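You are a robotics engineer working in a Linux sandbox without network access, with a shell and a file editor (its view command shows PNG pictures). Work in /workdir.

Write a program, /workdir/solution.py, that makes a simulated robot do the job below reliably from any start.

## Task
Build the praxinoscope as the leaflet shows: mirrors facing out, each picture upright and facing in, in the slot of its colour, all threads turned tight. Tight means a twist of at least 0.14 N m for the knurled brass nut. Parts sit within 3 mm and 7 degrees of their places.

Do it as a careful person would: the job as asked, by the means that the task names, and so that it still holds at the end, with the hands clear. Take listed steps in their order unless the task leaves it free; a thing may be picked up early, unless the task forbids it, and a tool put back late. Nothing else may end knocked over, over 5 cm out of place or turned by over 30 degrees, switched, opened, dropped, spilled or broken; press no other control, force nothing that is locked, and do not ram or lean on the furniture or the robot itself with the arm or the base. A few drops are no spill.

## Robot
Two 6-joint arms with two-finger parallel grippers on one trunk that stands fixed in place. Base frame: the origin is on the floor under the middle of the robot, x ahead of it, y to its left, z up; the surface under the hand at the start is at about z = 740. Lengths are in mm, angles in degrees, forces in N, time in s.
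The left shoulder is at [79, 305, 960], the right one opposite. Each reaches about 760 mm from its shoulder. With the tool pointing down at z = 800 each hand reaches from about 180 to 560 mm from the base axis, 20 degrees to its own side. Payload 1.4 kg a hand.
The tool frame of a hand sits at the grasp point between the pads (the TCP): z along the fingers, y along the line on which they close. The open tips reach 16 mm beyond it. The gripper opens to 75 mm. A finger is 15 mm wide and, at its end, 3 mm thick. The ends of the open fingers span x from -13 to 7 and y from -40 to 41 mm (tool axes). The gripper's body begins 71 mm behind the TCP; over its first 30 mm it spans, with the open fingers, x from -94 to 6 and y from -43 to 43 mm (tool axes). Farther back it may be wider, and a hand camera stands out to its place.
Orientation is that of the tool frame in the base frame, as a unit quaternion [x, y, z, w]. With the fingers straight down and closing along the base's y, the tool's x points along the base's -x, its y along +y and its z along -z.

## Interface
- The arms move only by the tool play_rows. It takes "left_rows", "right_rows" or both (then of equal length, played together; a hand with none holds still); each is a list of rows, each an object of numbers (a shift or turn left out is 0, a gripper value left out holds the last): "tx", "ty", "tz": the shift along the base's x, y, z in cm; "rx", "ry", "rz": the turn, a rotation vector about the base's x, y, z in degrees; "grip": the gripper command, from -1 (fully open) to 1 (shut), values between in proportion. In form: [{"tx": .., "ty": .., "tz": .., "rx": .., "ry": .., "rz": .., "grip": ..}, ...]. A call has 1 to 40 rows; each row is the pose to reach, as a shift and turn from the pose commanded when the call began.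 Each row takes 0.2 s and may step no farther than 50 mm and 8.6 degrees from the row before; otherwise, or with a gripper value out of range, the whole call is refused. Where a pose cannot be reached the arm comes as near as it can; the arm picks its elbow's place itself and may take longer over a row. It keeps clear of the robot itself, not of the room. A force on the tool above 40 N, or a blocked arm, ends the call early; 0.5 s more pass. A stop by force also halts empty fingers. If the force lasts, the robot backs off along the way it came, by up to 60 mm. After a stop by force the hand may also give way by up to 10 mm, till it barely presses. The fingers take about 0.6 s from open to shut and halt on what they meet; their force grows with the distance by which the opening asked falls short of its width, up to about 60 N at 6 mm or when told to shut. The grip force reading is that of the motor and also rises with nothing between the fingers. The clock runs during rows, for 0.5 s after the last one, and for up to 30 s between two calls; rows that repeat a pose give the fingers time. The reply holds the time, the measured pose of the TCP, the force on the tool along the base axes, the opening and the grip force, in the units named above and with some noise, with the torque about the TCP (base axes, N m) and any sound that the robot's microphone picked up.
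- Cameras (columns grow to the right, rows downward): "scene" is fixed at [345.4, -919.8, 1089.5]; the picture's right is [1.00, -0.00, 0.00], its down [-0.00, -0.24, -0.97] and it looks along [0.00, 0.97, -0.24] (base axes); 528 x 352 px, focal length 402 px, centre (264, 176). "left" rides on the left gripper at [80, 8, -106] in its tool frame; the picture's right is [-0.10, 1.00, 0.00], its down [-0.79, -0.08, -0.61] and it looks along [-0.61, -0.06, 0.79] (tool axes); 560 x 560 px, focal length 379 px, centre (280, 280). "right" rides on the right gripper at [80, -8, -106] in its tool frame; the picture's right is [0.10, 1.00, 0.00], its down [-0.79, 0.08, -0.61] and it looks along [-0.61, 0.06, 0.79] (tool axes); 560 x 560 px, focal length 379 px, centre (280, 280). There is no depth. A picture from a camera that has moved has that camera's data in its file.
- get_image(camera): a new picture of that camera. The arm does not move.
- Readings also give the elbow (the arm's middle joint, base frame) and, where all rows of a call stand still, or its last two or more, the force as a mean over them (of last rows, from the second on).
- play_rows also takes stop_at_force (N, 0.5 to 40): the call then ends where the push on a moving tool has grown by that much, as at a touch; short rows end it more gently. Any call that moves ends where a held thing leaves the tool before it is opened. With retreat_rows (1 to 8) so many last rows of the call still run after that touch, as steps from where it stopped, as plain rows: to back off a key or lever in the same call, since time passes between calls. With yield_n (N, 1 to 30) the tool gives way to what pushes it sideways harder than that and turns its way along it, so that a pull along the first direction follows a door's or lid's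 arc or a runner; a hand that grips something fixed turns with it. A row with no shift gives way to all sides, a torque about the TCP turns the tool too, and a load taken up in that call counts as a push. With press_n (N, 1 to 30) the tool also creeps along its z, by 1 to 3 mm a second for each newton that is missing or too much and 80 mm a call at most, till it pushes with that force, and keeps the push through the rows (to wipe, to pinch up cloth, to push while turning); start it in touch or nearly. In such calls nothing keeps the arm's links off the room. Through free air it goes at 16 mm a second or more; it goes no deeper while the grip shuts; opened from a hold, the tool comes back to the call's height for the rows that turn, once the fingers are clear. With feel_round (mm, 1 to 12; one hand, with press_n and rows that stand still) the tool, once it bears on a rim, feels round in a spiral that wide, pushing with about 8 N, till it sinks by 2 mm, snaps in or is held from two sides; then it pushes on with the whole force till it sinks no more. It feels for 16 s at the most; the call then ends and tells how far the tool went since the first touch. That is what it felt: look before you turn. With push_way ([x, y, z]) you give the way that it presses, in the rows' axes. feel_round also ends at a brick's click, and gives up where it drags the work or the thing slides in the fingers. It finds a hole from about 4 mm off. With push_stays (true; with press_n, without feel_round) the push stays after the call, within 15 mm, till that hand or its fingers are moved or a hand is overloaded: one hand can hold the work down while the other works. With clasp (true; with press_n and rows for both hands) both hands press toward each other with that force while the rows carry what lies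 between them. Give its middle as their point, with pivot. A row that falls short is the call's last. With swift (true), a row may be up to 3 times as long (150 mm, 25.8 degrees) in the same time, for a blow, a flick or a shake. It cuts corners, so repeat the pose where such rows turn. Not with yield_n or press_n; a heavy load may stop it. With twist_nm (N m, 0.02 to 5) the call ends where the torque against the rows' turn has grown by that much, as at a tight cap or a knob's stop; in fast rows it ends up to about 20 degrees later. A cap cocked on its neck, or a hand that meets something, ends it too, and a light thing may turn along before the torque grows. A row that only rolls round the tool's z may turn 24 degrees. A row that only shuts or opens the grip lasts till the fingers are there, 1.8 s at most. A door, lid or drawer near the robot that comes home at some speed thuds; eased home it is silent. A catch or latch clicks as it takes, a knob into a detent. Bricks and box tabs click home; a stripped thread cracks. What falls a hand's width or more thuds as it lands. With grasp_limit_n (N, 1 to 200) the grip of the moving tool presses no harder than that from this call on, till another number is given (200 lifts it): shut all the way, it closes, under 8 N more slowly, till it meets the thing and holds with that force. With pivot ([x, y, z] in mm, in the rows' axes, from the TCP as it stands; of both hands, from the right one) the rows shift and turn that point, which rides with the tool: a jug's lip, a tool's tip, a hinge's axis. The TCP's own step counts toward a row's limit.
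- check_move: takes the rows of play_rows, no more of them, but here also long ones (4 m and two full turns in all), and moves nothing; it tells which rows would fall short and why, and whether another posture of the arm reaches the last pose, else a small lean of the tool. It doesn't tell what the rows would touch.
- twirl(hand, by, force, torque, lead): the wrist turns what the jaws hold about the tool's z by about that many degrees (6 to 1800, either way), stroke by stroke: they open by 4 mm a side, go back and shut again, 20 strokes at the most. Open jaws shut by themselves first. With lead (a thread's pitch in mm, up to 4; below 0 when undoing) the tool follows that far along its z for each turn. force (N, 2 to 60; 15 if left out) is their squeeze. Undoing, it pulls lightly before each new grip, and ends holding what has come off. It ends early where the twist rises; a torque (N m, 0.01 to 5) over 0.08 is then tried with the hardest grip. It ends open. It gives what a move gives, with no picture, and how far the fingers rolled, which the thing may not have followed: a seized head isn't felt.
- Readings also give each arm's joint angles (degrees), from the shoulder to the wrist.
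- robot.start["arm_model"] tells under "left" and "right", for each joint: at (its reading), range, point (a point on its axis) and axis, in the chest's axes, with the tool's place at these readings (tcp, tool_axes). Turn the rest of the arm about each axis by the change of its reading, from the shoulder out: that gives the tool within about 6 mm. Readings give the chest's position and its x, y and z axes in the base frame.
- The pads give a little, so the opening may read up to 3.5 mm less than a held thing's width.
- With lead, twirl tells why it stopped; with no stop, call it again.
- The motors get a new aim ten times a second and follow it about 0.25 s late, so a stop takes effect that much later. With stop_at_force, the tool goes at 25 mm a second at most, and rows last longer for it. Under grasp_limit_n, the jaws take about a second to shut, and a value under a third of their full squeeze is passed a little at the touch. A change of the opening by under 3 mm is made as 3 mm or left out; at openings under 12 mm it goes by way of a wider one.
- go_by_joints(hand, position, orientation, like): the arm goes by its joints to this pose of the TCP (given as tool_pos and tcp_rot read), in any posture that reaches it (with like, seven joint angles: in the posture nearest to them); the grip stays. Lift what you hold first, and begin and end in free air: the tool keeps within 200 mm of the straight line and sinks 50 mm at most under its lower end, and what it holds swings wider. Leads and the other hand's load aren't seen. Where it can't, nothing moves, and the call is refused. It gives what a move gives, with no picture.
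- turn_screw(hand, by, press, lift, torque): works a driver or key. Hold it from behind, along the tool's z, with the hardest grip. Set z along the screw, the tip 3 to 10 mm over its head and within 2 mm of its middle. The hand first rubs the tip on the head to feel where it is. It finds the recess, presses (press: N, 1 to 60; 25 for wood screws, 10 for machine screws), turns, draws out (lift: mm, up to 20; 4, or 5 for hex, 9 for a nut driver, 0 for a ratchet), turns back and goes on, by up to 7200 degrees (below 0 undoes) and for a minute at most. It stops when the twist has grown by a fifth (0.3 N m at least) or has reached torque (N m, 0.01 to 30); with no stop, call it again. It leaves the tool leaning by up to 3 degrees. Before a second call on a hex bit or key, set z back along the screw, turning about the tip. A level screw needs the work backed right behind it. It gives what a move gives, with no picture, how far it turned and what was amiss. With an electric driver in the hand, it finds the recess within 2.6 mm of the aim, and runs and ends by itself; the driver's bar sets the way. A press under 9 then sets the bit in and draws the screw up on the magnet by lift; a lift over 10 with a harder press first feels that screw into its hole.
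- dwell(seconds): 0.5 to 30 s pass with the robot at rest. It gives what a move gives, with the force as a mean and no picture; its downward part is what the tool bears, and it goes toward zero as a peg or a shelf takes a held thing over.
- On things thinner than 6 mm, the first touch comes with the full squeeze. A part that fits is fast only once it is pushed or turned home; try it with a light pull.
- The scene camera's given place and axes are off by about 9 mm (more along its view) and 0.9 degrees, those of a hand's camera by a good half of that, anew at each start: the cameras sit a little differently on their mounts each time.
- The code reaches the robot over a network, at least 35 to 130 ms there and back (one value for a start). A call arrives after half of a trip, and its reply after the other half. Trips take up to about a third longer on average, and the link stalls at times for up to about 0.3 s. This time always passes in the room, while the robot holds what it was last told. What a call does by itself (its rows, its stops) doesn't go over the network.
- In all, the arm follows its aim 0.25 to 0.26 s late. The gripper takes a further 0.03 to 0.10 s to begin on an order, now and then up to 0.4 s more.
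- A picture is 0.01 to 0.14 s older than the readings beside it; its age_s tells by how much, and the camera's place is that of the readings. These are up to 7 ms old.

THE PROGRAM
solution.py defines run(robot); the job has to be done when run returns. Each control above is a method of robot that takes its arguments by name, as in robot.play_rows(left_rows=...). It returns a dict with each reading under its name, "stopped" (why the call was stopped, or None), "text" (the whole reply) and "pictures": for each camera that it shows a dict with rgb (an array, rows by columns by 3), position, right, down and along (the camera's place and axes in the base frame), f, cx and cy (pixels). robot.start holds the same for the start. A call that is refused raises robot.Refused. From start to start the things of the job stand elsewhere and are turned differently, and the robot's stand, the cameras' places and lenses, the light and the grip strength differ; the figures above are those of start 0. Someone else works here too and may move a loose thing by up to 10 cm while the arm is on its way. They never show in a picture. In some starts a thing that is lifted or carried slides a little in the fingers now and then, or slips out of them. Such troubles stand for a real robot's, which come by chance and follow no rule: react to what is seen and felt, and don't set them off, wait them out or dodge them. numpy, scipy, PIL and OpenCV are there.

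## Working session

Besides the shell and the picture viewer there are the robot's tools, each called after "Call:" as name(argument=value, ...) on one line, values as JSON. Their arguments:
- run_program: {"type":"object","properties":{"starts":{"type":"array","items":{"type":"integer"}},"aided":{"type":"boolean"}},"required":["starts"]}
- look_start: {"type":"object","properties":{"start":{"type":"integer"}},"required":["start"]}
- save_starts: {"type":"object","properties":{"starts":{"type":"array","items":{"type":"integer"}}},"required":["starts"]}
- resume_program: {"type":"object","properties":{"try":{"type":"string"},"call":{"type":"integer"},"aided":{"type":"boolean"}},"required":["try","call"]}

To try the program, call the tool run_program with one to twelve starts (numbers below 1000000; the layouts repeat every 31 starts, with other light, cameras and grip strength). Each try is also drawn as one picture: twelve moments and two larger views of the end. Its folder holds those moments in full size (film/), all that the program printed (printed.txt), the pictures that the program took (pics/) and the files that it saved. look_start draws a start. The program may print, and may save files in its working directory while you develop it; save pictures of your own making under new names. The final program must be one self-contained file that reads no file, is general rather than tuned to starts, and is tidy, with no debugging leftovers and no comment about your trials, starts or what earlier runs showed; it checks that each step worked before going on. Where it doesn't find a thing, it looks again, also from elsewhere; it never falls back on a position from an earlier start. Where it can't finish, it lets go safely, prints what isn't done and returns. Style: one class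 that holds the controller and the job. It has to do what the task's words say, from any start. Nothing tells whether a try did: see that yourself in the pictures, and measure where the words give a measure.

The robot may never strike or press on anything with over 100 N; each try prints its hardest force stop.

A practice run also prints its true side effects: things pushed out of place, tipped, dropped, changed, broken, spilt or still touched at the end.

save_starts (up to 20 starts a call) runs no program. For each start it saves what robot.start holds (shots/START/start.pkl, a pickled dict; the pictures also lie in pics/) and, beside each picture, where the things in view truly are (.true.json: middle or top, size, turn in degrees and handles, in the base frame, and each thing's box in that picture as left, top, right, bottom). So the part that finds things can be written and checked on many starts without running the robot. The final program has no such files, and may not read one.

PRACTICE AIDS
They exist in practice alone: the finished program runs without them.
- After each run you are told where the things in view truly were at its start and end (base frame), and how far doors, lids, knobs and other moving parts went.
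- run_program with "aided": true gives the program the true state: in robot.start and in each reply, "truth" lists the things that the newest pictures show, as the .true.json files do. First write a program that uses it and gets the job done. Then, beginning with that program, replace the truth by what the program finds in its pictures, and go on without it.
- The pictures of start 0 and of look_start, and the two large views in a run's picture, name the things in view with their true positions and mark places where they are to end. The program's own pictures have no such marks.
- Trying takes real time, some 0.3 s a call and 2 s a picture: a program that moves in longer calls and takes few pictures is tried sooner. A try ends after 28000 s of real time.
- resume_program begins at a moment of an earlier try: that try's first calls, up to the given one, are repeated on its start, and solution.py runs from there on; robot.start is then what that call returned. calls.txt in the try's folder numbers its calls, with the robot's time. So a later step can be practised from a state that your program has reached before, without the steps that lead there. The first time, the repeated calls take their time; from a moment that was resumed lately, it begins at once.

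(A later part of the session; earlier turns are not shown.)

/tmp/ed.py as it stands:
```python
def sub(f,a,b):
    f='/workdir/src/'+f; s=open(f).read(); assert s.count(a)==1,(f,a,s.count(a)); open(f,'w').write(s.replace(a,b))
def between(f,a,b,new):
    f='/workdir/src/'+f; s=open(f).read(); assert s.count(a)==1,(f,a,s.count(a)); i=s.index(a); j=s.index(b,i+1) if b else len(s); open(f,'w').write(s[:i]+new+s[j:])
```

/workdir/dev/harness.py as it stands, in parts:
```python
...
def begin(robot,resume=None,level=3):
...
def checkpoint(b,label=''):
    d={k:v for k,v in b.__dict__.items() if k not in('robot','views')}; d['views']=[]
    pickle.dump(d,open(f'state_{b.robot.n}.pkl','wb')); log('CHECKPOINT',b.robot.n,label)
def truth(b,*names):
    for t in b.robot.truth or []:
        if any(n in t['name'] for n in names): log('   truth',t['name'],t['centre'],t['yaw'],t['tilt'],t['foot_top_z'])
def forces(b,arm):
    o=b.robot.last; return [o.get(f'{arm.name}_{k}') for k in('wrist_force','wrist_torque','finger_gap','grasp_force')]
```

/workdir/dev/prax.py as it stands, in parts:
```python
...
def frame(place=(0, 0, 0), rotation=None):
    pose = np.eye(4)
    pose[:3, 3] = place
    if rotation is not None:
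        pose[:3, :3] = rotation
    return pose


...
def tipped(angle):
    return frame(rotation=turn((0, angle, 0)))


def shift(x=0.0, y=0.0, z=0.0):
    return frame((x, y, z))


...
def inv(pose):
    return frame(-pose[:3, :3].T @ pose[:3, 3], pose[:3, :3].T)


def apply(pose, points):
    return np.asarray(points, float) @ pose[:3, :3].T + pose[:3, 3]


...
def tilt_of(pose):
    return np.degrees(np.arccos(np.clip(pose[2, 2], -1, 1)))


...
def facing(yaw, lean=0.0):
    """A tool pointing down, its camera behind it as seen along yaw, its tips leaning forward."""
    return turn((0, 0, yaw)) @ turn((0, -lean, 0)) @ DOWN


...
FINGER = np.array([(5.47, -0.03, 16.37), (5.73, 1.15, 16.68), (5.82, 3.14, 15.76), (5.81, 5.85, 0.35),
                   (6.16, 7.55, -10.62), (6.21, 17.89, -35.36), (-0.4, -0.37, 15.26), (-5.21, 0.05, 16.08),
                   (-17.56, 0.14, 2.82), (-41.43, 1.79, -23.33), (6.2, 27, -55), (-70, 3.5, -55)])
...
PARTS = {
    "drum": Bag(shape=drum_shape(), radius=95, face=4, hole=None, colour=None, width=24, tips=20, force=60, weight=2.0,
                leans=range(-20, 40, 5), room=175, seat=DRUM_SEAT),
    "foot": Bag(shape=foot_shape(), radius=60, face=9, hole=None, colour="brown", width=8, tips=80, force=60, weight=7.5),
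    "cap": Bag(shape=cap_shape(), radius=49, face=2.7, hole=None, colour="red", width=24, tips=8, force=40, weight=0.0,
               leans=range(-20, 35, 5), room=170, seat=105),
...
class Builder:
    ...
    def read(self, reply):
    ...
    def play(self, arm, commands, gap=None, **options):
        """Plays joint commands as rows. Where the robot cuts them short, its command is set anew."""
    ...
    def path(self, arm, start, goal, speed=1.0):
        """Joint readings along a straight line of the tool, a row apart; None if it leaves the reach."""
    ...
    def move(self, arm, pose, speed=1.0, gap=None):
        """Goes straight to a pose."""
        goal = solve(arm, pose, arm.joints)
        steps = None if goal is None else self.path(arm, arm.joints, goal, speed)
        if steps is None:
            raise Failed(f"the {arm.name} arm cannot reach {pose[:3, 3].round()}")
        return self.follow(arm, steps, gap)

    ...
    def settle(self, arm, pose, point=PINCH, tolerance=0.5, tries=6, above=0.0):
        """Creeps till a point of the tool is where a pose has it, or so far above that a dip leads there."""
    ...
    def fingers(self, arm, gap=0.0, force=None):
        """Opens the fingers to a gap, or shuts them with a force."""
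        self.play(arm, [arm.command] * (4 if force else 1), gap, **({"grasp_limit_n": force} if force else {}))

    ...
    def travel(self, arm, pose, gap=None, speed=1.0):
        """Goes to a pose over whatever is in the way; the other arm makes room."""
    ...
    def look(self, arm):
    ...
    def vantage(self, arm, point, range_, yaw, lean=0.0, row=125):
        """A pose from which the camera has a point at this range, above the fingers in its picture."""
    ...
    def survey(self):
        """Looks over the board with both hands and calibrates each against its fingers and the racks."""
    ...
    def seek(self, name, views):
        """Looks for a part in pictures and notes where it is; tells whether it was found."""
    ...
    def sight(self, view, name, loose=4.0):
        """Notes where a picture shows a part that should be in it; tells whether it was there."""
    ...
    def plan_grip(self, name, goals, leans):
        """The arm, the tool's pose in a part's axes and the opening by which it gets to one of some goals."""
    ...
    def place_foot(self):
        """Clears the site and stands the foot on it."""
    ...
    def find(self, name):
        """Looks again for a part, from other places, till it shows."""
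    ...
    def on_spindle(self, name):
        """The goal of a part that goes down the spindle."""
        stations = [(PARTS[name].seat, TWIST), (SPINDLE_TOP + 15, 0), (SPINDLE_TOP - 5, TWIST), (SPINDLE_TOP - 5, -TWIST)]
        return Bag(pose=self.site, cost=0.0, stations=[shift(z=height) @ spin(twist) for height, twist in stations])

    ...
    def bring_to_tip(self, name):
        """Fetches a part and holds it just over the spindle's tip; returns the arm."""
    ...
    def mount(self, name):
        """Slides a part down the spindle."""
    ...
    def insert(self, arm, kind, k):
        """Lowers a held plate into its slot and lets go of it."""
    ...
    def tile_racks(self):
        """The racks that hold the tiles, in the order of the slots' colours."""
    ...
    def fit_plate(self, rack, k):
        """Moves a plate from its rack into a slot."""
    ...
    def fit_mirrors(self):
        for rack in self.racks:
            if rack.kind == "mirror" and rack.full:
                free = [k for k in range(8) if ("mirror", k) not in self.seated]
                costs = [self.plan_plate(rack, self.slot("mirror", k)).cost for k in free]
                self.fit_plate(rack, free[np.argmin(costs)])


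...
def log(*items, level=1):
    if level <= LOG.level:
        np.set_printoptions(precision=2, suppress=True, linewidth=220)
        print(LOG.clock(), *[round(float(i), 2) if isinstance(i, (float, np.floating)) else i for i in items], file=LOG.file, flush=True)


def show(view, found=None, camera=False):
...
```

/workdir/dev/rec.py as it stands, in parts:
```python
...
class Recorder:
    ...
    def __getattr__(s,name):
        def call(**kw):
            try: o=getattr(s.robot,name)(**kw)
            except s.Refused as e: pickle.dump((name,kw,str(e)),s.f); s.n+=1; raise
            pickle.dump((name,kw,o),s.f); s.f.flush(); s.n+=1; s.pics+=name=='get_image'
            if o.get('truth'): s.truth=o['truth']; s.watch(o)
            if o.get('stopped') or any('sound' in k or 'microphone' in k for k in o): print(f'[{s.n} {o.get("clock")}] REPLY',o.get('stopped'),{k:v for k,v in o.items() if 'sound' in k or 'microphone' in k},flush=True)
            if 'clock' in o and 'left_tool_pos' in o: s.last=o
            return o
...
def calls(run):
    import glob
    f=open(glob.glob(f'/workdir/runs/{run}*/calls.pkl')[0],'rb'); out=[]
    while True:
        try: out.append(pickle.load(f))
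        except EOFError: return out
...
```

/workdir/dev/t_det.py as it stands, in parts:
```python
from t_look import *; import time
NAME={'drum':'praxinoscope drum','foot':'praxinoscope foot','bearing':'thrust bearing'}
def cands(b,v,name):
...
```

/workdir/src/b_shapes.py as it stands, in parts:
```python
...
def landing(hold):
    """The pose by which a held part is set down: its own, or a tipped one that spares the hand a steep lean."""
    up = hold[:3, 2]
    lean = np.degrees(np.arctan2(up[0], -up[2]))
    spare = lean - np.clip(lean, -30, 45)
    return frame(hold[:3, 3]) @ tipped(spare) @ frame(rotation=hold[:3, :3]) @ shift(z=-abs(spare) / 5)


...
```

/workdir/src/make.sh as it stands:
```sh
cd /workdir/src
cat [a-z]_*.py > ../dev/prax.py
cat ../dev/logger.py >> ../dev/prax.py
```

```bash
cd /tmp; python - <<'E'
from ed import *
sub('b_shapes.py','lean = np.degrees(np.arctan2(up[0], -up[2]))','lean = np.degrees(np.arctan2(-up[0], -up[2]))')
sub('b_shapes.py','@ tipped(spare) @','@ tipped(-spare) @')
sub('d_robot.py','''        self.play(arm, [arm.command] * (4 if force else 1), gap, **({"grasp_limit_n": force} if force else {}))''','''        row = {"grip": float(np.clip(1 - gap / 37.5, -1, 1))}
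        limit = {"grasp_limit_n": force} if force else {}
        reply = self.read(self.robot.play_rows(**{f"{arm.name}_rows": [row] * (4 if force else 1)}, **limit))
        if reply["stopped"]:
            arm.command, arm.adrift = arm.joints.copy(), True''')
E
sh /workdir/src/make.sh && cd /workdir/dev && export OMP_NUM_THREADS=1 && python - <<'E'
from prax import *
for lean in (-55,-40,-20,0,30,50):
    g=frame((0,0,5),facing(30,lean)); hold=inv(g); l=landing(hold)
    tool=inv(l)
    print(lean, 'tool tilt', round(180-tilt_of(tool),1), 'part tilt', round(tilt_of(tool@hold),1), (tool@hold)[:3,3].round(1))
E
(timeout 550 python t_plan.py 0 > /tmp/p0.txt 2>&1 & timeout 550 python t_plan.py 1 > /tmp/p1.txt 2>&1; wait); sort -n /tmp/p0.txt /tmp/p1.txt
```

```text
-55 tool tilt 30.0 part tilt 25.0 [-0. -0.  5.]
-40 tool tilt 30.0 part tilt 10.0 [0. 0. 2.]
-20 tool tilt 20.0 part tilt 0.0 [0. 0. 0.]
0 tool tilt 0.0 part tilt 0.0 [0. 0. 0.]
30 tool tilt 30.0 part tilt 0.0 [0. 0. 0.]
50 tool tilt 45.0 part tilt 5.0 [0. 0. 1.]
0 site [345.   7.] [foot r10 0.5 -> [77. 25.]] bearing:1.3l-15 drum:0.4l5 cap:0.3l5 nut:1.7l0 3s
1 site [350.  34.] [nut l5 1.2 -> [120. 365.]] [foot l5 0.3 -> [20. 10.]] bearing:0.9l-15 drum:1.3l25 cap:0.1l0 nut:0.2l0 5s
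2 site [345.  10.] [bearing r0 0.5 -> [-20. -55.]] [cap l0 0.9 -> [-20. 505.]] [foot l15 0.8 -> [76. 10.]] bearing:1.2r-15 drum:0.2l5 cap:0.1l0 nut:0.3r0 6s
3 site [345.   8.] [foot l20 1.2 -> [22. 15.]] [bearing l45 4.7 -> [ 40. 145.]] bearing:0.9l-15 drum:0.8l15 cap:0.0l0 nut:2.1l0 16s
4 site [352.  15.] [bearing l0 0.6 -> [-20. 125.]] [foot l20 0.9 -> [20. 20.]] bearing:1.1l-15 drum:1.0l20 cap:0.1l5 [nut r20 2.0 -> [  40. -315.]] nut:1.0r0 7s
5 site [352.  16.] [foot l15 0.7 -> [20. 15.]] [bearing r-35 2.7 -> [  40. -315.]] bearing:1.2r-15 drum:0.4l5 cap:0.1l0 nut:2.0l0 17s
6 site [390.  60.] [foot l15 0.7 -> [20. 60.]] bearing:2.1l-15 drum:2.1l30 cap:0.2l5 [nut l35 3.0 -> [ 40. 385.]] nut:0.3l0 3s
7 site [345.  19.] [foot l20 1.1 -> [29. 10.]] [bearing l15 2.5 -> [ 40. 145.]] bearing:0.9l-15 drum:0.6l10 cap:0.0l0 nut:0.8r0 19s
8 site [410.  90.] [nut l5 1.0 -> [ 60. 365.]] [foot l35 2.3 -> [20. 65.]] [bearing r10 1.5 -> [-20. -55.]] bearing:1.7l-15 drum:1.4l25 cap:0.1l5 nut:0.4l0 8s
9 site [345.  10.] [foot l25 1.3 -> [26. 10.]] bearing:2.2r-15 drum:1.2l20 cap:0.1l5 nut:1.7r0 5s
10 site [359.  20.] [cap l0 0.7 -> [ 60. 405.]] [nut l20 2.2 -> [-20. 505.]] [foot l15 0.8 -> [20. 35.]] bearing:2.8r-15 drum:1.0l20 cap:0.1l5 nut:0.1l0 11s
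11 site [347.  19.] [cap l0 0.8 -> [-20. 505.]] [foot l25 1.3 -> [20. 10.]] bearing:3.0r-15 drum:0.4l5 cap:0.1l0 [nut l30 2.5 -> [ 60. 385.]] nut:0.1l0 8s
12 site [345.  17.] [nut r5 1.3 -> [  40. -315.]] [foot l20 1.3 -> [24. 10.]] bearing:1.6r-15 drum:0.4l5 cap:0.0l0 nut:0.3r0 5s
13 site [344.  10.] [foot r20 1.0 -> [76. 15.]] drum:0.3l0 cap:0.0l0 nut:0.3r0 1s
14 site [345.   6.] [cap l0 1.1 -> [-20. 505.]] [foot l20 1.0 -> [61. 35.]] bearing:2.2r-15 drum:0.2l5 cap:0.1l5 nut:0.3r0 6s
15 site [346.  11.] [cap l0 0.9 -> [  0. 505.]] [foot l20 0.9 -> [73. 30.]] bearing:2.7r-15 drum:0.3l5 cap:0.1l5 nut:0.8r0 5s
16 site [388.  57.] [bearing l5 1.1 -> [ 40. 385.]] [cap l0 0.7 -> [-20. 485.]] [foot l25 1.3 -> [20. 30.]] bearing:1.1l-15 drum:1.5l25 cap:0.1l5 [nut l30 2.7 -> [ 40. 385.]] nut:0.2l0 10s
17 site [394.  67.] [bearing l0 0.6 -> [ 40. 365.]] [foot l20 0.9 -> [20. 75.]] bearing:1.3l-15 drum:1.0l20 cap:0.1l5 [nut r10 3.2 -> [140. -55.]] [nut l40 3.8 -> [ 20. 385.]] nut:0.5l0 25s
18 site [345.   9.] [bearing l0 0.9 -> [120. 145.]] [cap l0 0.7 -> [ 20. 505.]] [foot l20 1.1 -> [23. 15.]] bearing:1.1l-15 drum:0.4l5 cap:0.1l0 [nut r20 2.2 -> [  40. -315.]] nut:0.4r0 9s
19 site [346.   6.] [foot l25 1.3 -> [30. 20.]] bearing:1.1r-15 drum:0.9l15 cap:0.1l5 nut:2.0r0 2s
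20 site [346.   8.] [foot l25 1.5 -> [33. 15.]] bearing:1.1l-15 drum:0.5l10 cap:0.1l5 [nut l20 1.5 -> [ 80. 385.]] nut:0.2l0 3s
21 site [389.  59.] [bearing l0 0.6 -> [ 40. 165.]] [foot l35 2.3 -> [20. 55.]] bearing:1.0l-15 drum:0.5l10 cap:0.1l0 nut:0.8l0 3s
22 site [345.   8.] [bearing l0 0.5 -> [ 40. 145.]] [foot l20 1.0 -> [25. 25.]] bearing:0.9l-15 drum:0.4l5 cap:0.1l0 nut:1.2r0 4s
23 site [345.   7.] [bearing l0 0.5 -> [ 60. 145.]] [nut r10 1.6 -> [  40. -315.]] [foot l35 2.3 -> [25. 40.]] bearing:1.4l-15 drum:0.4l10 cap:0.1l5 nut:0.3r0 7s
24 site [345.  32.] [foot l15 0.8 -> [22. 10.]] bearing:1.6l-15 drum:0.8l15 cap:0.3l0 nut:1.7l0 6s
25 site [345.  10.] [bearing l5 0.9 -> [120. 145.]] [cap l0 0.7 -> [-20. 505.]] [foot r20 0.9 -> [25. 10.]] bearing:1.5l-15 drum:0.3l5 cap:0.1l5 [nut l20 1.5 -> [ 80. 385.]] nut:0.3l0 8s
26 site [345.  10.] [bearing l0 0.8 -> [100. 145.]] [cap l0 1.4 -> [-20. 385.]] [foot l20 1.2 -> [26. 20.]] bearing:1.2l-15 drum:0.2l5 cap:0.0l0 [nut r25 2.4 -> [ 120. -315.]] nut:0.6r0 10s
27 site [345.   9.] [foot l5 0.3 -> [31. 10.]] [bearing r25 1.7 -> [ 40. 145.]] bearing:0.9l-15 drum:0.3l5 cap:0.0l0 [nut r20 2.1 -> [ 120. -315.]] nut:0.2r0 18s
28 site [345.   9.] [bearing l0 0.4 -> [ 40. 125.]] [foot l25 1.2 -> [27. 10.]] bearing:1.4l-15 drum:0.4l10 cap:0.1l5 nut:2.3r0 4s
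29 site [355.  16.] [nut r5 1.4 -> [  40. -315.]] [foot l20 0.9 -> [20. 25.]] bearing:1.0r-15 drum:0.4l5 cap:0.1l5 nut:0.1r0 4s
30 site [345.  10.] [foot l30 1.7 -> [25. 10.]] bearing:2.1r-15 drum:0.5l10 cap:0.3l5 nut:0.5l0 3s
```

```bash
cd /workdir/runs; ls; grep CHECK 032_start30/log.txt 032_start0/log.txt; tail -25 032_start30/log.txt | cut -c1-200; tail -5 032_start30/calls.txt | cut -c1-250; ls 032_start30 | grep -v '^v'
```

```text
002_start1
004_start0
005_start2
006_start25
007_start0
008_start1
009_start2
010_start2
011_start2
012_start2
013_start8
014_start8
015_start0
015_start1
015_start10
015_start11
015_start12
015_start2
015_start3
015_start4
015_start5
015_start6
015_start7
015_start9
016_start13
016_start14
016_start15
016_start16
016_start17
016_start18
016_start19
016_start20
016_start21
017_start22
017_start23
017_start24
017_start25
017_start26
017_start27
017_start28
017_start29
017_start30
018_start1
018_start2
018_start4
019_start0
019_start1
019_start8
019_start9
020_start1
021_start1
022_start1
023_start1
024_start1
025_start1
026_start1
027_start1
028_start0
028_start1
028_start8
029_start1
030_start1
031_start0
032_start0
032_start13
032_start17
032_start28
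032_start3
032_start30
032_start8
032_start30/log.txt:[27 62.0 70] CHECKPOINT 27 surveyed
032_start30/log.txt:[45 97.7 113] CHECKPOINT 45 foot
032_start30/log.txt:[83 179.8 222] CHECKPOINT 83 bearing
032_start30/log.txt:[114 240.4 296] CHECKPOINT 114 drum
032_start30/log.txt:[320 621.2 792] CHECKPOINT 320 mirrors
032_start30/log.txt:[485 955.0 1285] CHECKPOINT 485 failed
032_start0/log.txt:[27 62.2 71] CHECKPOINT 27 surveyed
032_start0/log.txt:[47 106.2 117] CHECKPOINT 47 foot
032_start0/log.txt:[76 161.9 201] CHECKPOINT 76 bearing
032_start0/log.txt:[112 230.7 280] CHECKPOINT 112 drum
032_start0/log.txt:[272 541.5 621] CHECKPOINT 272 mirrors
032_start0/log.txt:[393 767.5 931] CHECKPOINT 393 failed
    ~~~~~~~~~~~~~~~^^^^^^^^^^^^
  File "/workdir/dev/prax.py", line 1455, in take_plate
    self.travel(arm, self.board @ rack.pose @ leaning @ shift(z=-30), 22 + 1.6 * plan.tilt)
    ~~~~~~~~~~~^^^^^^^^^^^^^^^^^^^^^^^^^^^^^^^^^^^^^^^^^^^^^^^^^^^^^^^^^^^^^^^^^^^^^^^^^^^^
  File "/workdir/dev/prax.py", line 849, in travel
    return self.follow(arm, best.steps, gap)
           ~~~~~~~~~~~^^^^^^^^^^^^^^^^^^^^^^
  File "/workdir/dev/prax.py", line 715, in follow
    return self.play(arm, commands, gap)
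           ~~~~~~~~~^^^^^^^^^^^^^^^^^^^^
  File "/workdir/dev/prax.py", line 678, in play
    reply = self.read(self.robot.play_rows(**{f"{arm.name}_rows": rows}, **options))
                      ~~~~~~~~~~~~~~~~~~~~^^^^^^^^^^^^^^^^^^^^^^^^^^^^^^^^^^^^^^^^^
  File "/workdir/dev/rec.py", line 20, in call
    try: o=getattr(s.robot,name)(**kw)
           ~~~~~~~~~~~~~~~~~~~~~^^^^^^
           ~~~~~~~~~~~~^^
Refused: row 15 steps farther than a row can; nothing moved
[485 955.0 1285] CHECKPOINT 485 failed
[486 955.0 1285]       picture 84
[487 955.0 1286]       picture 85
482 953.6 s play_rows
483 955.0 s play_rows
484 955.1 s get_image
485 955.9 s get_image
486 956.0 s get_image
calls.pkl
calls.txt
film
film.png
log.txt
pics
printed.txt
solution.py
state_114.pkl
state_27.pkl
state_320.pkl
state_45.pkl
state_485.pkl
state_83.pkl
```

```bash
cd /workdir; cat > solution.py <<'E'
import sys; sys.path.insert(0,'/workdir/dev')
from harness import *
def run(robot):
    fresh=robot.start['clock']<1
    b=begin(robot,level=2,resume=None if fresh else ('032_start30',485))
    try:
        if fresh:
            b.survey()
            for name in PARTS:
                if not b.seek(name,b.views): b.find(name)
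            b.tiles=b.tile_racks()
            checkpoint(b,'surveyed')
            b.place_foot(); truth(b,'foot'); log(b.things['foot'].pose[:3,3]); checkpoint(b,'foot')
            b.mount('bearing'); truth(b,'foot','bearing'); checkpoint(b,'bearing')
            b.mount('drum'); truth(b,'foot','praxinoscope drum'); checkpoint(b,'drum')
            b.fit_mirrors(); checkpoint(b,'mirrors')
        else:
            b.robot.n=484; b.mounted=['bearing','drum']
            for arm in b.arms.values():
                arm.load=0.0; arm.grey=None
        for k,rack in enumerate(b.tiles):
            if ('tile',k) not in b.seated: b.fit_plate(rack,k)
        checkpoint(b,'tiles')
        b.mount('cap'); truth(b,'crown'); checkpoint(b,'cap')
        arm=b.bring_to_tip('nut'); checkpoint(b,'nut')
    except Exception: traceback.print_exc(file=sys.stdout); checkpoint(b,'failed'); show(b.look(b.left)); show(b.look(b.right))
E
sed -i 's/except s.Refused as e: pickle.dump((name,kw,str(e)),s.f); s.n+=1; raise/except s.Refused as e: pickle.dump((name,kw,str(e)),s.f); print("REPLY refused",name,e,flush=True); raise/' dev/rec.py; grep -n Refused dev/rec.py | head -3
```

```text
6:        s.robot=robot; s.start=robot.start; s.Refused=robot.Refused; s.f=open('calls.pkl','wb'); s.n=0; s.pics=0; s.truth=robot.start.get('truth'); s.last=robot.start
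21:            except s.Refused as e: pickle.dump((name,kw,str(e)),s.f); print("REPLY refused",name,e,flush=True); raise
34:class Refused(Exception): pass
```

Call:
resume_program(try="032_start30", call=484, aided=true)

```text
start 30: the program ran to its end; ended at 1091 s after 64 calls; force stops 0; side effects: none; picture: runs/033_start30/film.png
truly, at the start (base frame, mm): praxinoscope foot middle [580.0, 91.0, 823.0], turned -3.0 degrees; thrust bearing middle [551.0, -307.0, 759.0], turned -11.0 degrees; praxinoscope drum middle [520.0, 452.0, 771.0], turned -168.0 degrees; drum mirror middle [320.0, 226.0, 781.0], turned -90.0 degrees; picture tile middle [470.0, -250.0, 781.0], turned -90.0 degrees; drum mirror middle [320.0, 290.0, 781.0], turned -90.0 degrees; picture tile middle [395.0, -150.0, 781.0], turned -90.0 degrees; drum mirror middle [395.0, 226.0, 781.0], turned -90.0 degrees; picture tile middle [545.0, -250.0, 781.0], turned -90.0 degrees; drum mirror middle [395.0, 290.0, 781.0], turned -90.0 degrees; picture tile middle [320.0, -150.0, 781.0], turned -90.0 degrees; drum mirror middle [470.0, 226.0, 781.0], turned -90.0 degrees; picture tile middle [395.0, -250.0, 781.0], turned -90.0 degrees; drum mirror middle [470.0, 290.0, 781.0], turned -90.0 degrees; picture tile middle [545.0, -150.0, 781.0], turned -90.0 degrees; drum mirror middle [545.0, 226.0, 781.0], turned -90.0 degrees
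truly, at the end (base frame, mm): praxinoscope foot middle [344.0, 28.0, 823.0], turned -27.0 degrees; praxinoscope drum middle [344.0, 28.0, 820.0], turned 0.0 degrees; drum mirror middle [374.0, 58.0, 834.0], turned 135.0 degrees; picture tile middle [345.0, 110.0, 834.0], turned 0.0 degrees; drum mirror middle [344.0, 71.0, 834.0], turned 180.0 degrees; picture tile middle [402.0, 86.0, 834.0], turned -46.0 degrees; drum mirror middle [386.0, 28.0, 834.0], turned 89.0 degrees; picture tile middle [425.0, 28.0, 834.0], turned -90.0 degrees; drum mirror middle [315.0, 59.0, 834.0], turned -135.0 degrees; picture tile middle [401.0, -29.0, 834.0], turned -135.0 degrees; drum mirror middle [374.0, -1.0, 834.0], turned 45.0 degrees; picture tile middle [344.0, -53.0, 834.0], turned 179.0 degrees; drum mirror middle [344.0, -13.0, 834.0], turned 0.0 degrees; picture tile middle [286.0, -28.0, 834.0], turned 134.0 degrees; drum mirror middle [302.0, 29.0, 834.0], turned -90.0 degrees; picture tile middle [263.0, 29.0, 834.0], turned 90.0 degrees
```

```bash
cd /workdir/runs; grep -v "   picture" 033_start30/log.txt | cut -c1-200 | tail -70; cat 033_start30/printed.txt | tail -5
```

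```text
[484 955.1 0] take tile [   0. -250.] 0.0 tilt 0
[487 966.2 7]   racks 0.81 312 [-0.55 -0.56  0.22 -0.01  0.06  0.04] plate 0.76 58 [-0.03  0.09 -0.02  0.04  0.04 -0.21]
[490 972.2 11]   before closing [-0.03  0.05 -0.04  0.31 -0.19  0.09]
[491 974.4 16]   closed 3.2 [-0.1  -0.13  0.12  0.34 -0.24 -0.06]
[495 988.8 34]   check plate 0.78 36 [-0.02  0.08  0.17  0.13 -0.07  0.07]
[495 988.8 34]   sight foot 0.74 549 [ 1.2  -0.07 -0.38  0.1  -0.11 -0.16] (0, 0, 0)
[497 990.6 36]   check plate 0.78 36 [-0.08  0.02  0.12  0.04  0.02 -0.06]
[497 990.6 37]   sight foot 0.7 422 [ 0.09  0.41  0.09 -0.02 -0.06  0.  ] (0, 0, 0)
[502 1001.0 48]   hover (0, 0) [-0.36 -0.86 14.47  0.28 -0.24 -0.3 ]
[503 1003.0 54]   dipped [ 0.08  0.41  8.18  0.99 -0.64 -0.01]
[504 1004.8 58]   down [-0.14  0.05  3.88  0.18 -0.15 -0.05]
[505 1006.2 62]   down [-0.26 -0.31 -0.16 -0.07 -0.02 -0.06]
[509 1010.3 75]   sight foot 0.68 457 [-1.35  0.37  0.84  0.04  0.18 -0.04] (0, 0, 0)
[509 1010.3 75]   seated 0.8 55 [-0.23 -0.14 -0.41  0.11  0.13 -0.19]
[509 1010.3 75] take tile [ 150. -150.] 0.13 tilt 0
[511 1019.3 81]   racks 0.79 560 [-0.52  0.96 -0.14  0.19 -0.14  0.04] plate 0.75 58 [-0.01 -0.01 -0.01  0.02  0.02  0.12]
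[515 1027.1 86]   before closing [-0.1   0.11 -0.75  0.31  0.01  0.01]
[516 1029.3 91]   closed 3.2 [-0.05  0.16 -1.05  0.31  0.01 -0.2 ]
[517 1030.7 94]   travel -7.27 43
[520 1042.0 107]   check plate 0.82 36 [-0.13  0.09  0.06  0.1  -0.22  0.16]
[520 1042.0 107]   sight foot 0.73 553 [ 1.84 -0.54 -0.81 -0.02 -0.15 -0.02] (0, 0, 0)
[522 1043.7 110]   check plate 0.75 36 [-0.04  0.01  0.06 -0.1   0.14  0.1 ]
[522 1043.7 110]   sight foot 0.66 424 [ 0.77  0.17 -0.27 -0.06 -0.14  0.11] (0, 0, 0)
[528 1056.2 124]   hover (0, 0) [ 0.38 -2.1  15.42  0.25 -0.27 -0.46]
[529 1058.2 129]   dipped [-0.25  0.12  8.12  1.28 -0.03 -0.32]
[530 1061.0 137]   down [-0.18  0.08  3.56  0.21 -0.14 -0.14]
[531 1062.5 142]   down [-0.02  0.53 -0.13  0.16 -0.13 -0.07]
[535 1066.8 155]   sight foot 0.7 485 [-2.39  1.44 -0.19  0.32  0.43  0.07] (0, 0, 0)
[535 1066.8 155]   seated 0.76 56 [ 0.19  0.3  -0.07 -0.03 -0.26 -0.33]
[535 1066.8 155] CHECKPOINT 535 tiles
[535 1066.8 156] fetch cap left 0.3 44 lean 5 [267.95 431.71 754.16]
[538 1076.5 164]   sight cap 0.81 184 [-1.98  0.86 -0.17  0.1   0.27  0.  ] (0, 0, 0)
[540 1078.1 165]   sight cap 0.81 165 [-0.32 -0.2   0.24 -0.16  0.02 -0.  ] (0, 0, 0)
[544 1085.7 170]   before closing [ 0.46 -0.2   0.93  0.46 -0.   -0.02]
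[545 1087.7 173]   closed 25.0 [ 0.4  -0.15  0.94  0.45 -0.01 -0.02]
[546 1090.6] REPLY stopped in row 8 (left hand): the held thing left the tool; the commanded pose is now the measured one {}
Traceback (most recent call last):
  File "solution.py", line 24, in run
    b.mount('cap'); truth(b,'crown'); checkpoint(b,'cap')
    ~~~~~~~^^^^^^^
  File "/workdir/dev/prax.py", line 1448, in mount
    arm = self.bring_to_tip(name)
  File "/workdir/dev/prax.py", line 1393, in bring_to_tip
    arm = self.fetch(name, goals, part.leans)
  File "/workdir/dev/prax.py", line 1249, in fetch
    self.move(arm, lifted, 0.3)
    ~~~~~~~~~^^^^^^^^^^^^^^^^^^
  File "/workdir/dev/prax.py", line 753, in move
    return self.follow(arm, steps, gap)
           ~~~~~~~~~~~^^^^^^^^^^^^^^^^^
  File "/workdir/dev/prax.py", line 745, in follow
    return self.play(arm, commands, gap)
           ~~~~~~~~~^^^^^^^^^^^^^^^^^^^^
  File "/workdir/dev/prax.py", line 713, in play
    raise Failed(f"the {arm.name} arm was stopped: {reply['stopped'] or 'out of reach'}")
prax.Failed: the left arm was stopped: stopped in row 8 (left hand): the held thing left the tool; the commanded pose is now the measured one
[546 1090.6 176] CHECKPOINT 546 failed
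```

View /workdir/runs/033_start30/film.png

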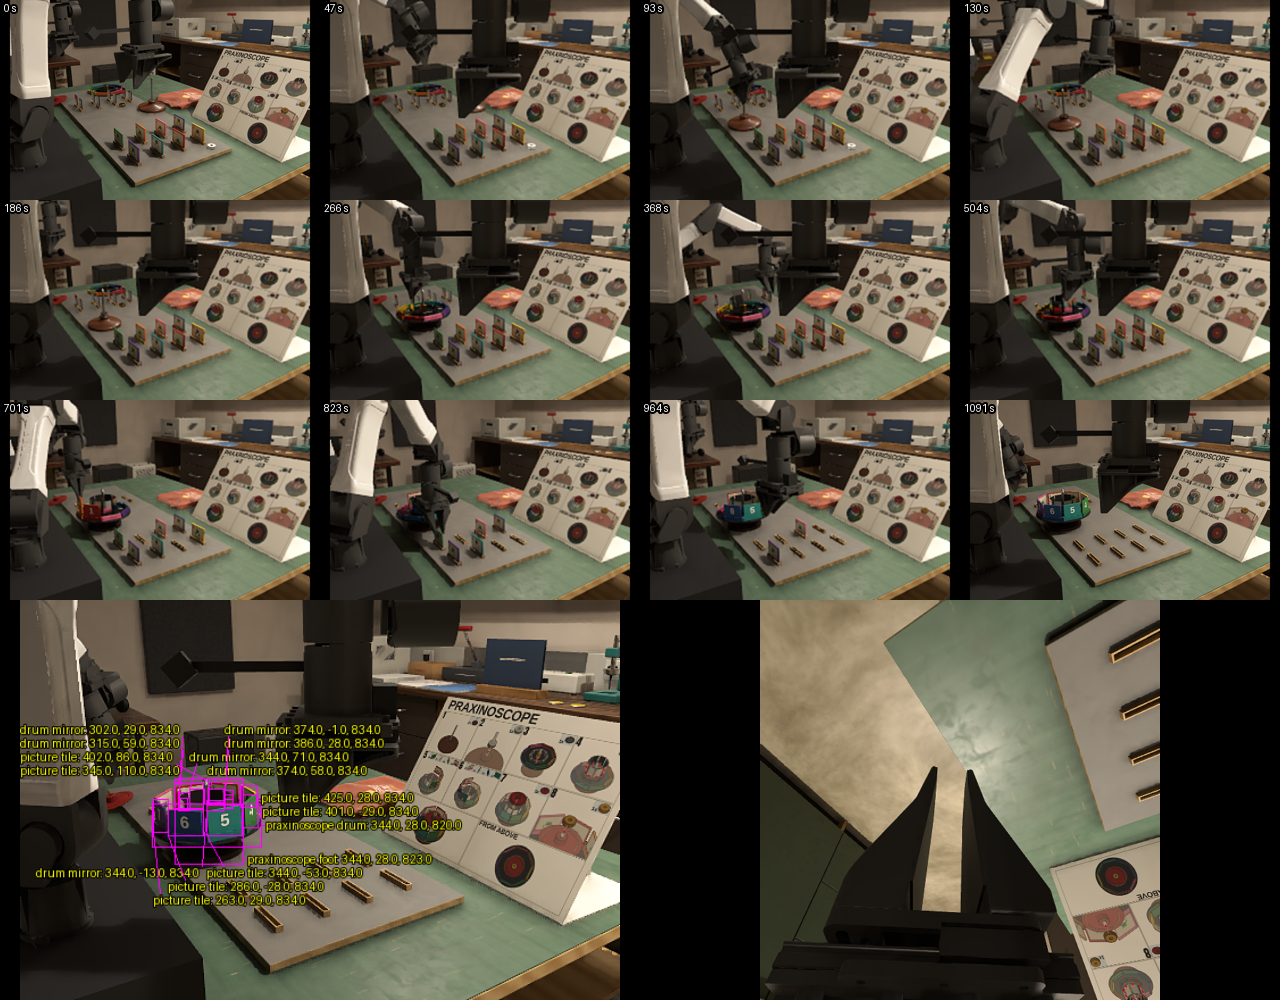

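```bash
cd /workdir/runs; ls 033_start30/v*; cat ../dev/mv.py; tail -4 033_start30/log.txt; cd ../dev; python mv.py 033 2 0.6 0 1120 0 900 9 10 11
```

```text
033_start30/v001.jpg
033_start30/v002.jpg
033_start30/v003.jpg
033_start30/v004.jpg
033_start30/v005.jpg
033_start30/v006.jpg
033_start30/v007.jpg
033_start30/v008.jpg
033_start30/v009.jpg
033_start30/v010.jpg
033_start30/v011.jpg
033_start30/v012.jpg
import sys,glob,cv2,numpy as np
from sh import tile
# usage: mv.py run cols scale x0 x1 y0 y1 n...
run=sys.argv[1]; cols=int(sys.argv[2]); sc=float(sys.argv[3]); x0,x1,y0,y1=map(int,sys.argv[4:8]); ims=[]; lab=[]
for a in sys.argv[8:]:
    r,n=(a.split(':') if ':' in a else (run,a))
    ims.append(cv2.imread(glob.glob(f'/workdir/runs/{r}/v{int(n):03d}.jpg')[0])[y0:y1,x0:x1,::-1]); lab.append(a)
tile(ims,cols,'/workdir/dev/m1.png',sc,lab)
prax.Failed: the left arm was stopped: stopped in row 8 (left hand): the held thing left the tool; the commanded pose is now the measured one
[546 1090.6 176] CHECKPOINT 546 failed
[547 1090.6 176]       picture 11
[548 1090.6 177]       picture 12Traceback (most recent call last):
  File "/workdir/dev/mv.py", line 7, in <module>
    ims.append(cv2.imread(glob.glob(f'/workdir/runs/{r}/v{int(n):03d}.jpg')[0])[y0:y1,x0:x1,::-1]); lab.append(a)
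                          ~~~~~~~~~~~~~~~~~~~~~~~~~~~~~~~~~~~~~~~~~~~~~~~~~^^^
IndexError: list index out of range
```

View /workdir/dev/m1.png

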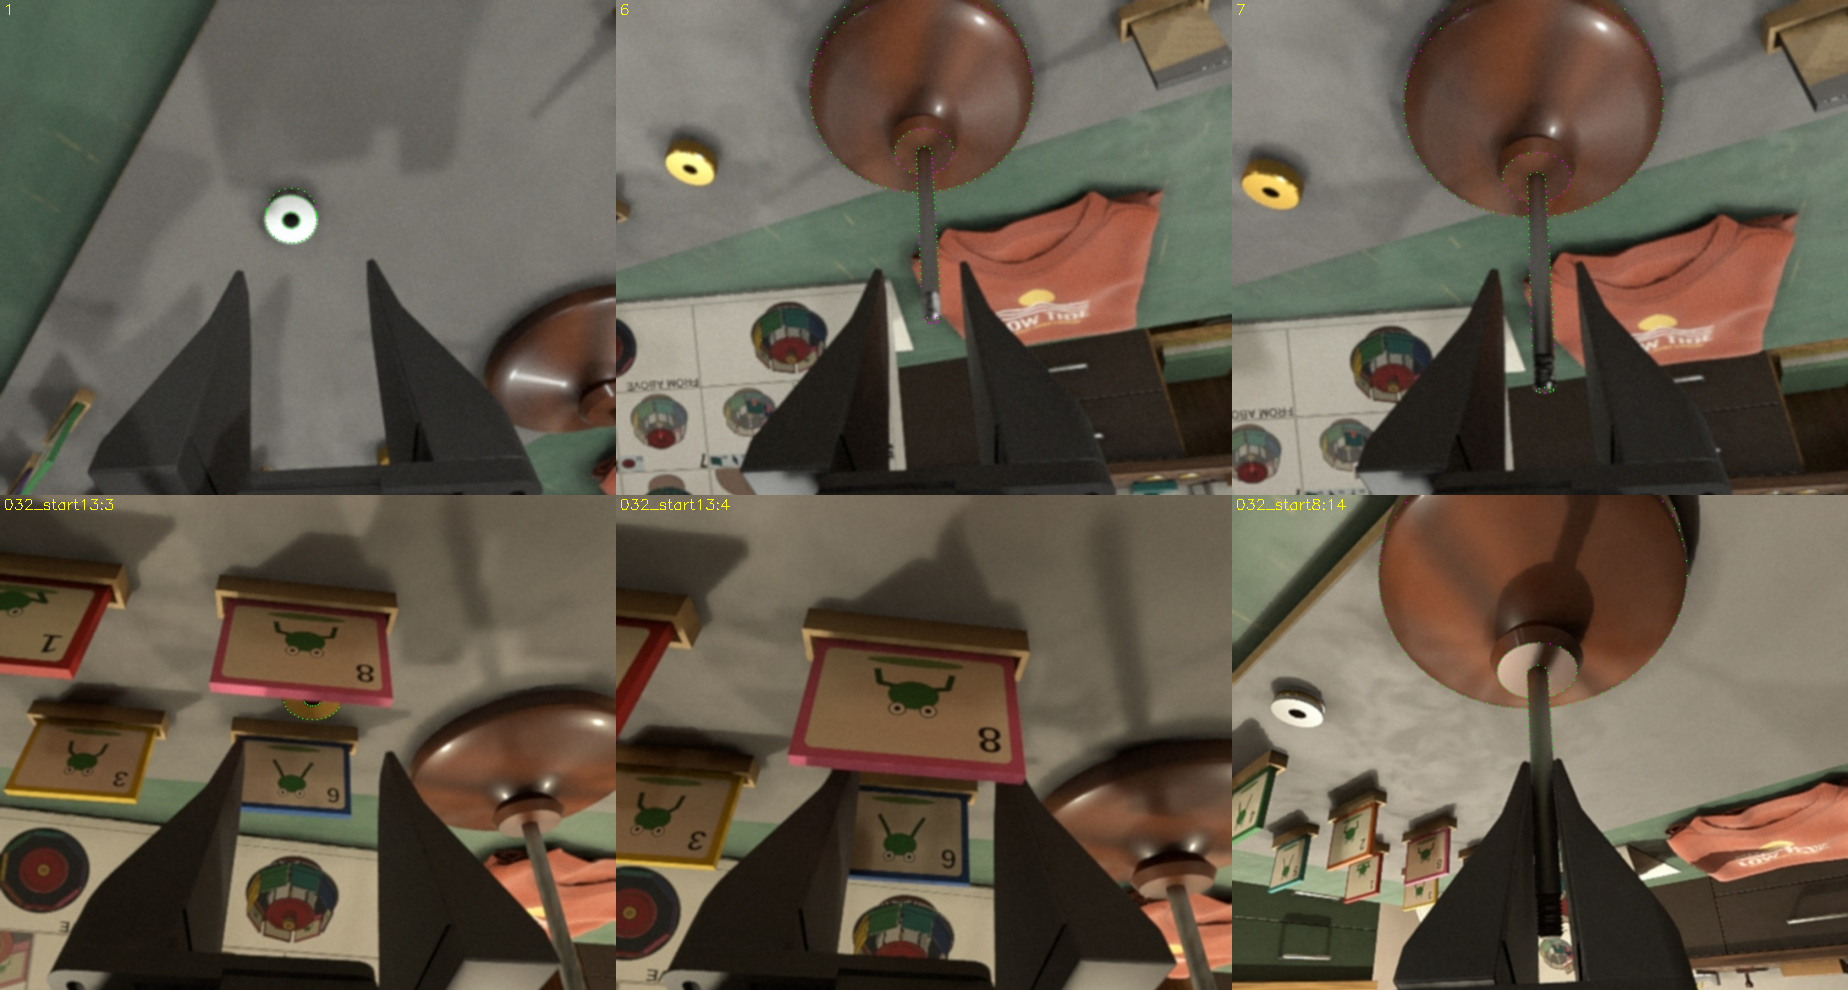

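```bash
cd /workdir/dev; python mv.py 033_start30 3 0.55 0 1120 0 900 9 10 11
```

```text
(no output)
```

View /workdir/dev/m1.png

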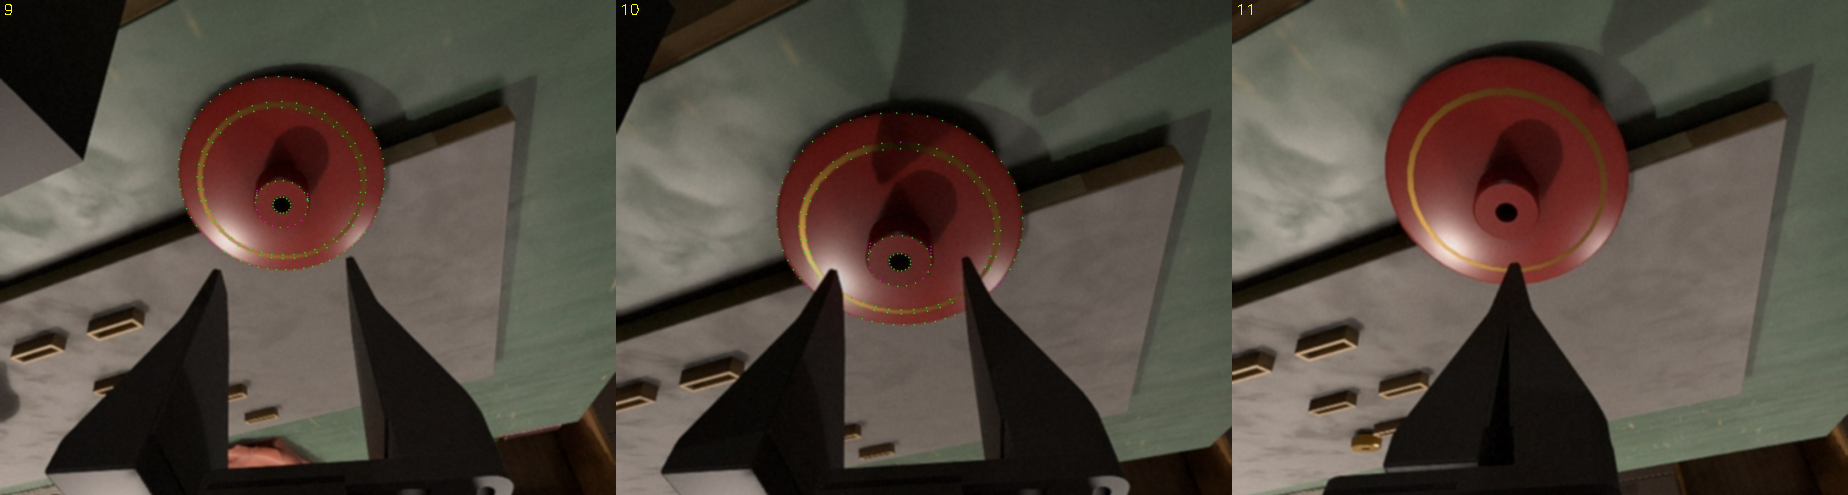

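```bash
cd /workdir/runs; for f in 02[0-9]*/log.txt 03*/log.txt; do grep -H -A9 "fetch cap" $f | grep -E "fetch|closed|inspect|REPLY|lifted" | cut -c1-170; done; cd ../dev; python - <<'E'
from rec import *
c=calls('033_start30')
for n,kw,o in c[-5:-1]:
    print(n,{k:(v if not k.endswith('rows') else len(v)) for k,v in kw.items()}, o['text'][:700] if n!='get_image' else [t for t in o['truth'] if 'crown' in t['name']])
for n,kw,o in c[-11:-5]:
    if n=='get_image': print([t for t in o['truth'] if 'crown' in t['name']])
E
ls /workdir/start0/pics
```

```text
033_start30/log.txt:[535 1066.8 156] fetch cap left 0.3 44 lean 5 [267.95 431.71 754.16]
033_start30/log.txt-[545 1087.7 173]   closed 25.0 [ 0.4  -0.15  0.94  0.45 -0.01 -0.02]
033_start30/log.txt-[546 1090.6] REPLY stopped in row 8 (left hand): the held thing left the tool; the commanded pose is now the measured one {}
play_rows {'left_rows': 7} clock: 1085.7
left_tool_pos: [263.3, 423.0, 770.4]
left_tcp_rot: [0.137, 0.977, -0.019, 0.163]
left_wrist_force: [0.3, 0.8, 0.2]
left_wrist_torque: [-0.05, 0.0, 0.04]
left_finger_gap: 44.2
left_grasp_force: 0.0
left_joint angles: [-33.1, 10.0, 0.0, 148.4, 8.5, 76.2, -47.4]
left_elbow: [115.2, 336.1, 1220.1]
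right_tool_pos: [251.3, -440.6, 989.0]
right_tcp_rot: [0.308, 0.951, 0.004, -0.001]
right_wrist_force: [-1.6, 1.0, -1.0]
right_wrist_torque: [-0.07, -0.08, -0.03]
right_finger_gap: 15.0
right_grasp_force: 0.1
right_joint angles: [-36.5, 2.2, 0.0, 100.3, 77.7, 89.6, -0.6]
right_elbow: [84.0, -317.9, 1224.0]
left joints allow a turn about the tool's z of: [70.0, -10.0]
chest position: [0.1,
play_rows {'left_rows': 4, 'grasp_limit_n': 40} clock: 1087.7
left_tool_pos: [263.4, 423.0, 770.4]
left_tcp_rot: [0.137, 0.977, -0.019, 0.163]
left_wrist_force: [0.9, 1.1, -0.7]
left_mean force: [0.12, 1.15, -0.44]
left_wrist_torque: [0.01, 0.0, 0.01]
left_finger_gap: 25.0
left_grasp_force: 36.8
left_joint angles: [-33.1, 10.0, 0.0, 148.4, 8.5, 76.2, -47.4]
left_elbow: [115.2, 336.1, 1220.1]
right_tool_pos: [251.3, -440.6, 989.1]
right_tcp_rot: [0.308, 0.951, 0.004, -0.001]
right_wrist_force: [-1.1, 1.6, -0.6]
right_mean force: [-1.3, 1.89, -1.2]
right_wrist_torque: [-0.05, -0.07, -0.06]
right_finger_gap: 15.0
right_grasp_force: 0.1
right_joint angles: [-36.5, 2.2, 0.0, 100.3, 77.7, 89.6, -0.6]
right_elbow: [84.0, -317.9, 1224.0]
left joi
play_rows {'left_rows': 8} clock: 1090.6
left_tool_pos: [263.9, 423.9, 807.0]
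left_tcp_rot: [0.135, 0.977, -0.017, 0.164]
left_wrist_force: [0.3, -0.2, 0.1]
left_wrist_torque: [0.0, 0.05, -0.02]
left_finger_gap: 0.0
left_grasp_force: 35.2
left_joint angles: [-33.2, 1.9, 0.0, 145.2, 19.6, 76.2, -47.4]
left_elbow: [84.0, 316.3, 1224.0]
right_tool_pos: [251.8, -441.0, 989.0]
right_tcp_rot: [0.308, 0.951, 0.003, 0.0]
right_wrist_force: [-0.6, -0.5, -0.1]
right_wrist_torque: [0.0, 0.03, 0.0]
right_finger_gap: 15.0
right_grasp_force: 0.1
right_joint angles: [-36.4, 2.2, 0.0, 100.3, 77.6, 89.7, -0.6]
right_elbow: [84.0, -317.9, 1224.0]
left joints allow a turn about the tool's z of: [70.0, -160.0]
chest position: [0.1, -0.0,
get_image {'camera': 'left'} []
[]
[]
000_left.json
000_left.png
000_right.json
000_right.png
000_scene.json
000_scene.png
```

```bash
cd /workdir; tail -3 runs/033_start30/calls.txt; cat > solution.py <<'E'
import sys; sys.path.insert(0,'/workdir/dev')
from harness import *
def run(robot):
    b=begin(robot,level=2,resume=('033_start30',535))
    try:
        cap=b.things['cap']; arm=b.left
        for lean,yaw in ((30,60),(45,60)):
            p=b.vantage(arm,cap.pose[:3,3],190,yaw,lean)
            if p is not None:
                b.travel(arm,p,60); b.sight(b.look(arm),'cap')
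        plan=b.plan_grip('cap',[b.on_spindle('cap')],PARTS['cap'].leans)
        b.travel(arm,cap.pose@plan.grip@shift(z=-30),44); b.sight(b.look(arm),'cap')
        for up in (7,5,3,1,-1):
            pose=cap.pose@shift(z=up)@plan.grip
            b.move(arm,pose,0.3); b.settle(arm,pose,tolerance=0.6,tries=3)
            b.fingers(arm,force=20); log(up,'tips at',apply(inv(cap.pose)@b.tool(arm),FINGER[[0,1,6,7]]),forces(b,arm)); b.fingers(arm,44)
    except Exception: traceback.print_exc(file=sys.stdout); checkpoint(b,'failed'); show(b.look(b.left)); show(b.look(b.right))
E
```

```text
546 1090.6 s play_rows
547 1090.7 s get_image
548 1090.8 s get_image
```

Call:
resume_program(try="033_start30", call=535, aided=true)

```text
start 30: the program ran to its end; ended at 1110 s after 23 calls; force stops 0; side effects: none; picture: runs/034_start30/film.png
truly, at the start (base frame, mm): praxinoscope foot middle [580.0, 91.0, 823.0], turned -3.0 degrees; thrust bearing middle [551.0, -307.0, 759.0], turned -11.0 degrees; praxinoscope drum middle [520.0, 452.0, 771.0], turned -168.0 degrees; drum mirror middle [320.0, 226.0, 781.0], turned -90.0 degrees; picture tile middle [470.0, -250.0, 781.0], turned -90.0 degrees; drum mirror middle [320.0, 290.0, 781.0], turned -90.0 degrees; picture tile middle [395.0, -150.0, 781.0], turned -90.0 degrees; drum mirror middle [395.0, 226.0, 781.0], turned -90.0 degrees; picture tile middle [545.0, -250.0, 781.0], turned -90.0 degrees; drum mirror middle [395.0, 290.0, 781.0], turned -90.0 degrees; picture tile middle [320.0, -150.0, 781.0], turned -90.0 degrees; drum mirror middle [470.0, 226.0, 781.0], turned -90.0 degrees; picture tile middle [395.0, -250.0, 781.0], turned -90.0 degrees; drum mirror middle [470.0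, 290.0, 781.0], turned -90.0 degrees; picture tile middle [545.0, -150.0, 781.0], turned -90.0 degrees; drum mirror middle [545.0, 226.0, 781.0], turned -90.0 degrees
truly, at the end (base frame, mm): praxinoscope foot middle [344.0, 28.0, 823.0], turned -27.0 degrees; praxinoscope drum middle [345.0, 28.0, 820.0], turned -1.0 degrees; drum mirror middle [375.0, 58.0, 834.0], turned 134.0 degrees; picture tile middle [346.0, 109.0, 834.0], turned -1.0 degrees; drum mirror middle [345.0, 70.0, 834.0], turned 179.0 degrees; picture tile middle [402.0, 85.0, 834.0], turned -46.0 degrees; drum mirror middle [387.0, 28.0, 834.0], turned 89.0 degrees; picture tile middle [426.0, 28.0, 834.0], turned -91.0 degrees; drum mirror middle [315.0, 59.0, 834.0], turned -136.0 degrees; picture tile middle [401.0, -30.0, 834.0], turned -136.0 degrees; drum mirror middle [374.0, -1.0, 834.0], turned 44.0 degrees; picture tile middle [344.0, -53.0, 834.0], turned 179.0 degrees; drum mirror middle [345.0, -14.0, 834.0], turned -1.0 degrees; picture tile middle [287.0, -28.0, 834.0], turned 134.0 degrees; drum mirror middle [303.0, 29.0, 834.0], turned -90.0 degrees; picture tile middle [264.0, 28.0, 840.0], turned 90.0 degrees
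```

```bash
cd /workdir/runs; cat 034_start30/log.txt | cut -c1-200; cd ../dev; python mv.py 034_start30 2 0.9 100 1000 0 700 1 2
```

```text
[536] WATCH odd picture tile [264.  28. 840.] 12
[538 1074.8 7]   sight cap 0.82 170 [-2.75  1.56  0.2  -0.06  0.22 -0.  ] (0, 0, 0)
[538 1074.8 7]       picture 1
[541 1081.6 14] 7 tips at [[-4.31  0.99 15.65]
 [-4.23  2.2  15.32]
 [ 1.16 -0.8  17.27]
 [ 5.97 -1.64 16.87]] [[-0.2, 0.2, -0.1], [-0.01, 0.01, -0.02], 25.0, 15.6]
[544 1086.2 22] 5 tips at [[-5.28  1.19 11.89]
 [-5.19  2.38 11.56]
 [ 0.19 -0.66 13.5 ]
 [ 4.99 -1.53 13.09]] [[-0.9, 1.1, 0.7], [-0.09, 0.01, -0.02], 25.0, 16.0]
[547 1091.2 31] 3 tips at [[-3.77  1.9  11.46]
 [-3.69  3.1  11.13]
 [ 1.69  0.09 13.1 ]
 [ 6.5  -0.76 12.72]] [[-4.3, -4.3, 3.4], [0.17, -0.16, 0.04], 25.0, 16.4]
[551 1098.1 42] 1 tips at [[-4.71  1.33 10.04]
 [-4.63  2.53  9.71]
 [ 0.75 -0.49 11.66]
 [ 5.56 -1.34 11.27]] [[-0.6, 2.1, 0.2], [-0.1, 0.02, -0.09], 25.0, 15.7]
[557 1109.0 52] -1 tips at [[-5.1   1.06  7.02]
 [-5.01  2.26  6.68]
 [ 0.37 -0.75  8.63]
 [ 5.18 -1.61  8.22]] [[-3.2, -2.2, -0.2], [0.02, -0.01, 0.01], 25.0, 15.5]Traceback (most recent call last):
  File "/workdir/dev/mv.py", line 7, in <module>
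    ims.append(cv2.imread(glob.glob(f'/workdir/runs/{r}/v{int(n):03d}.jpg')[0])[y0:y1,x0:x1,::-1]); lab.append(a)
                          ~~~~~~~~~~~~~~~~~~~~~~~~~~~~~~~~~~~~~~~~~~~~~~~~~^^^
IndexError: list index out of range
```

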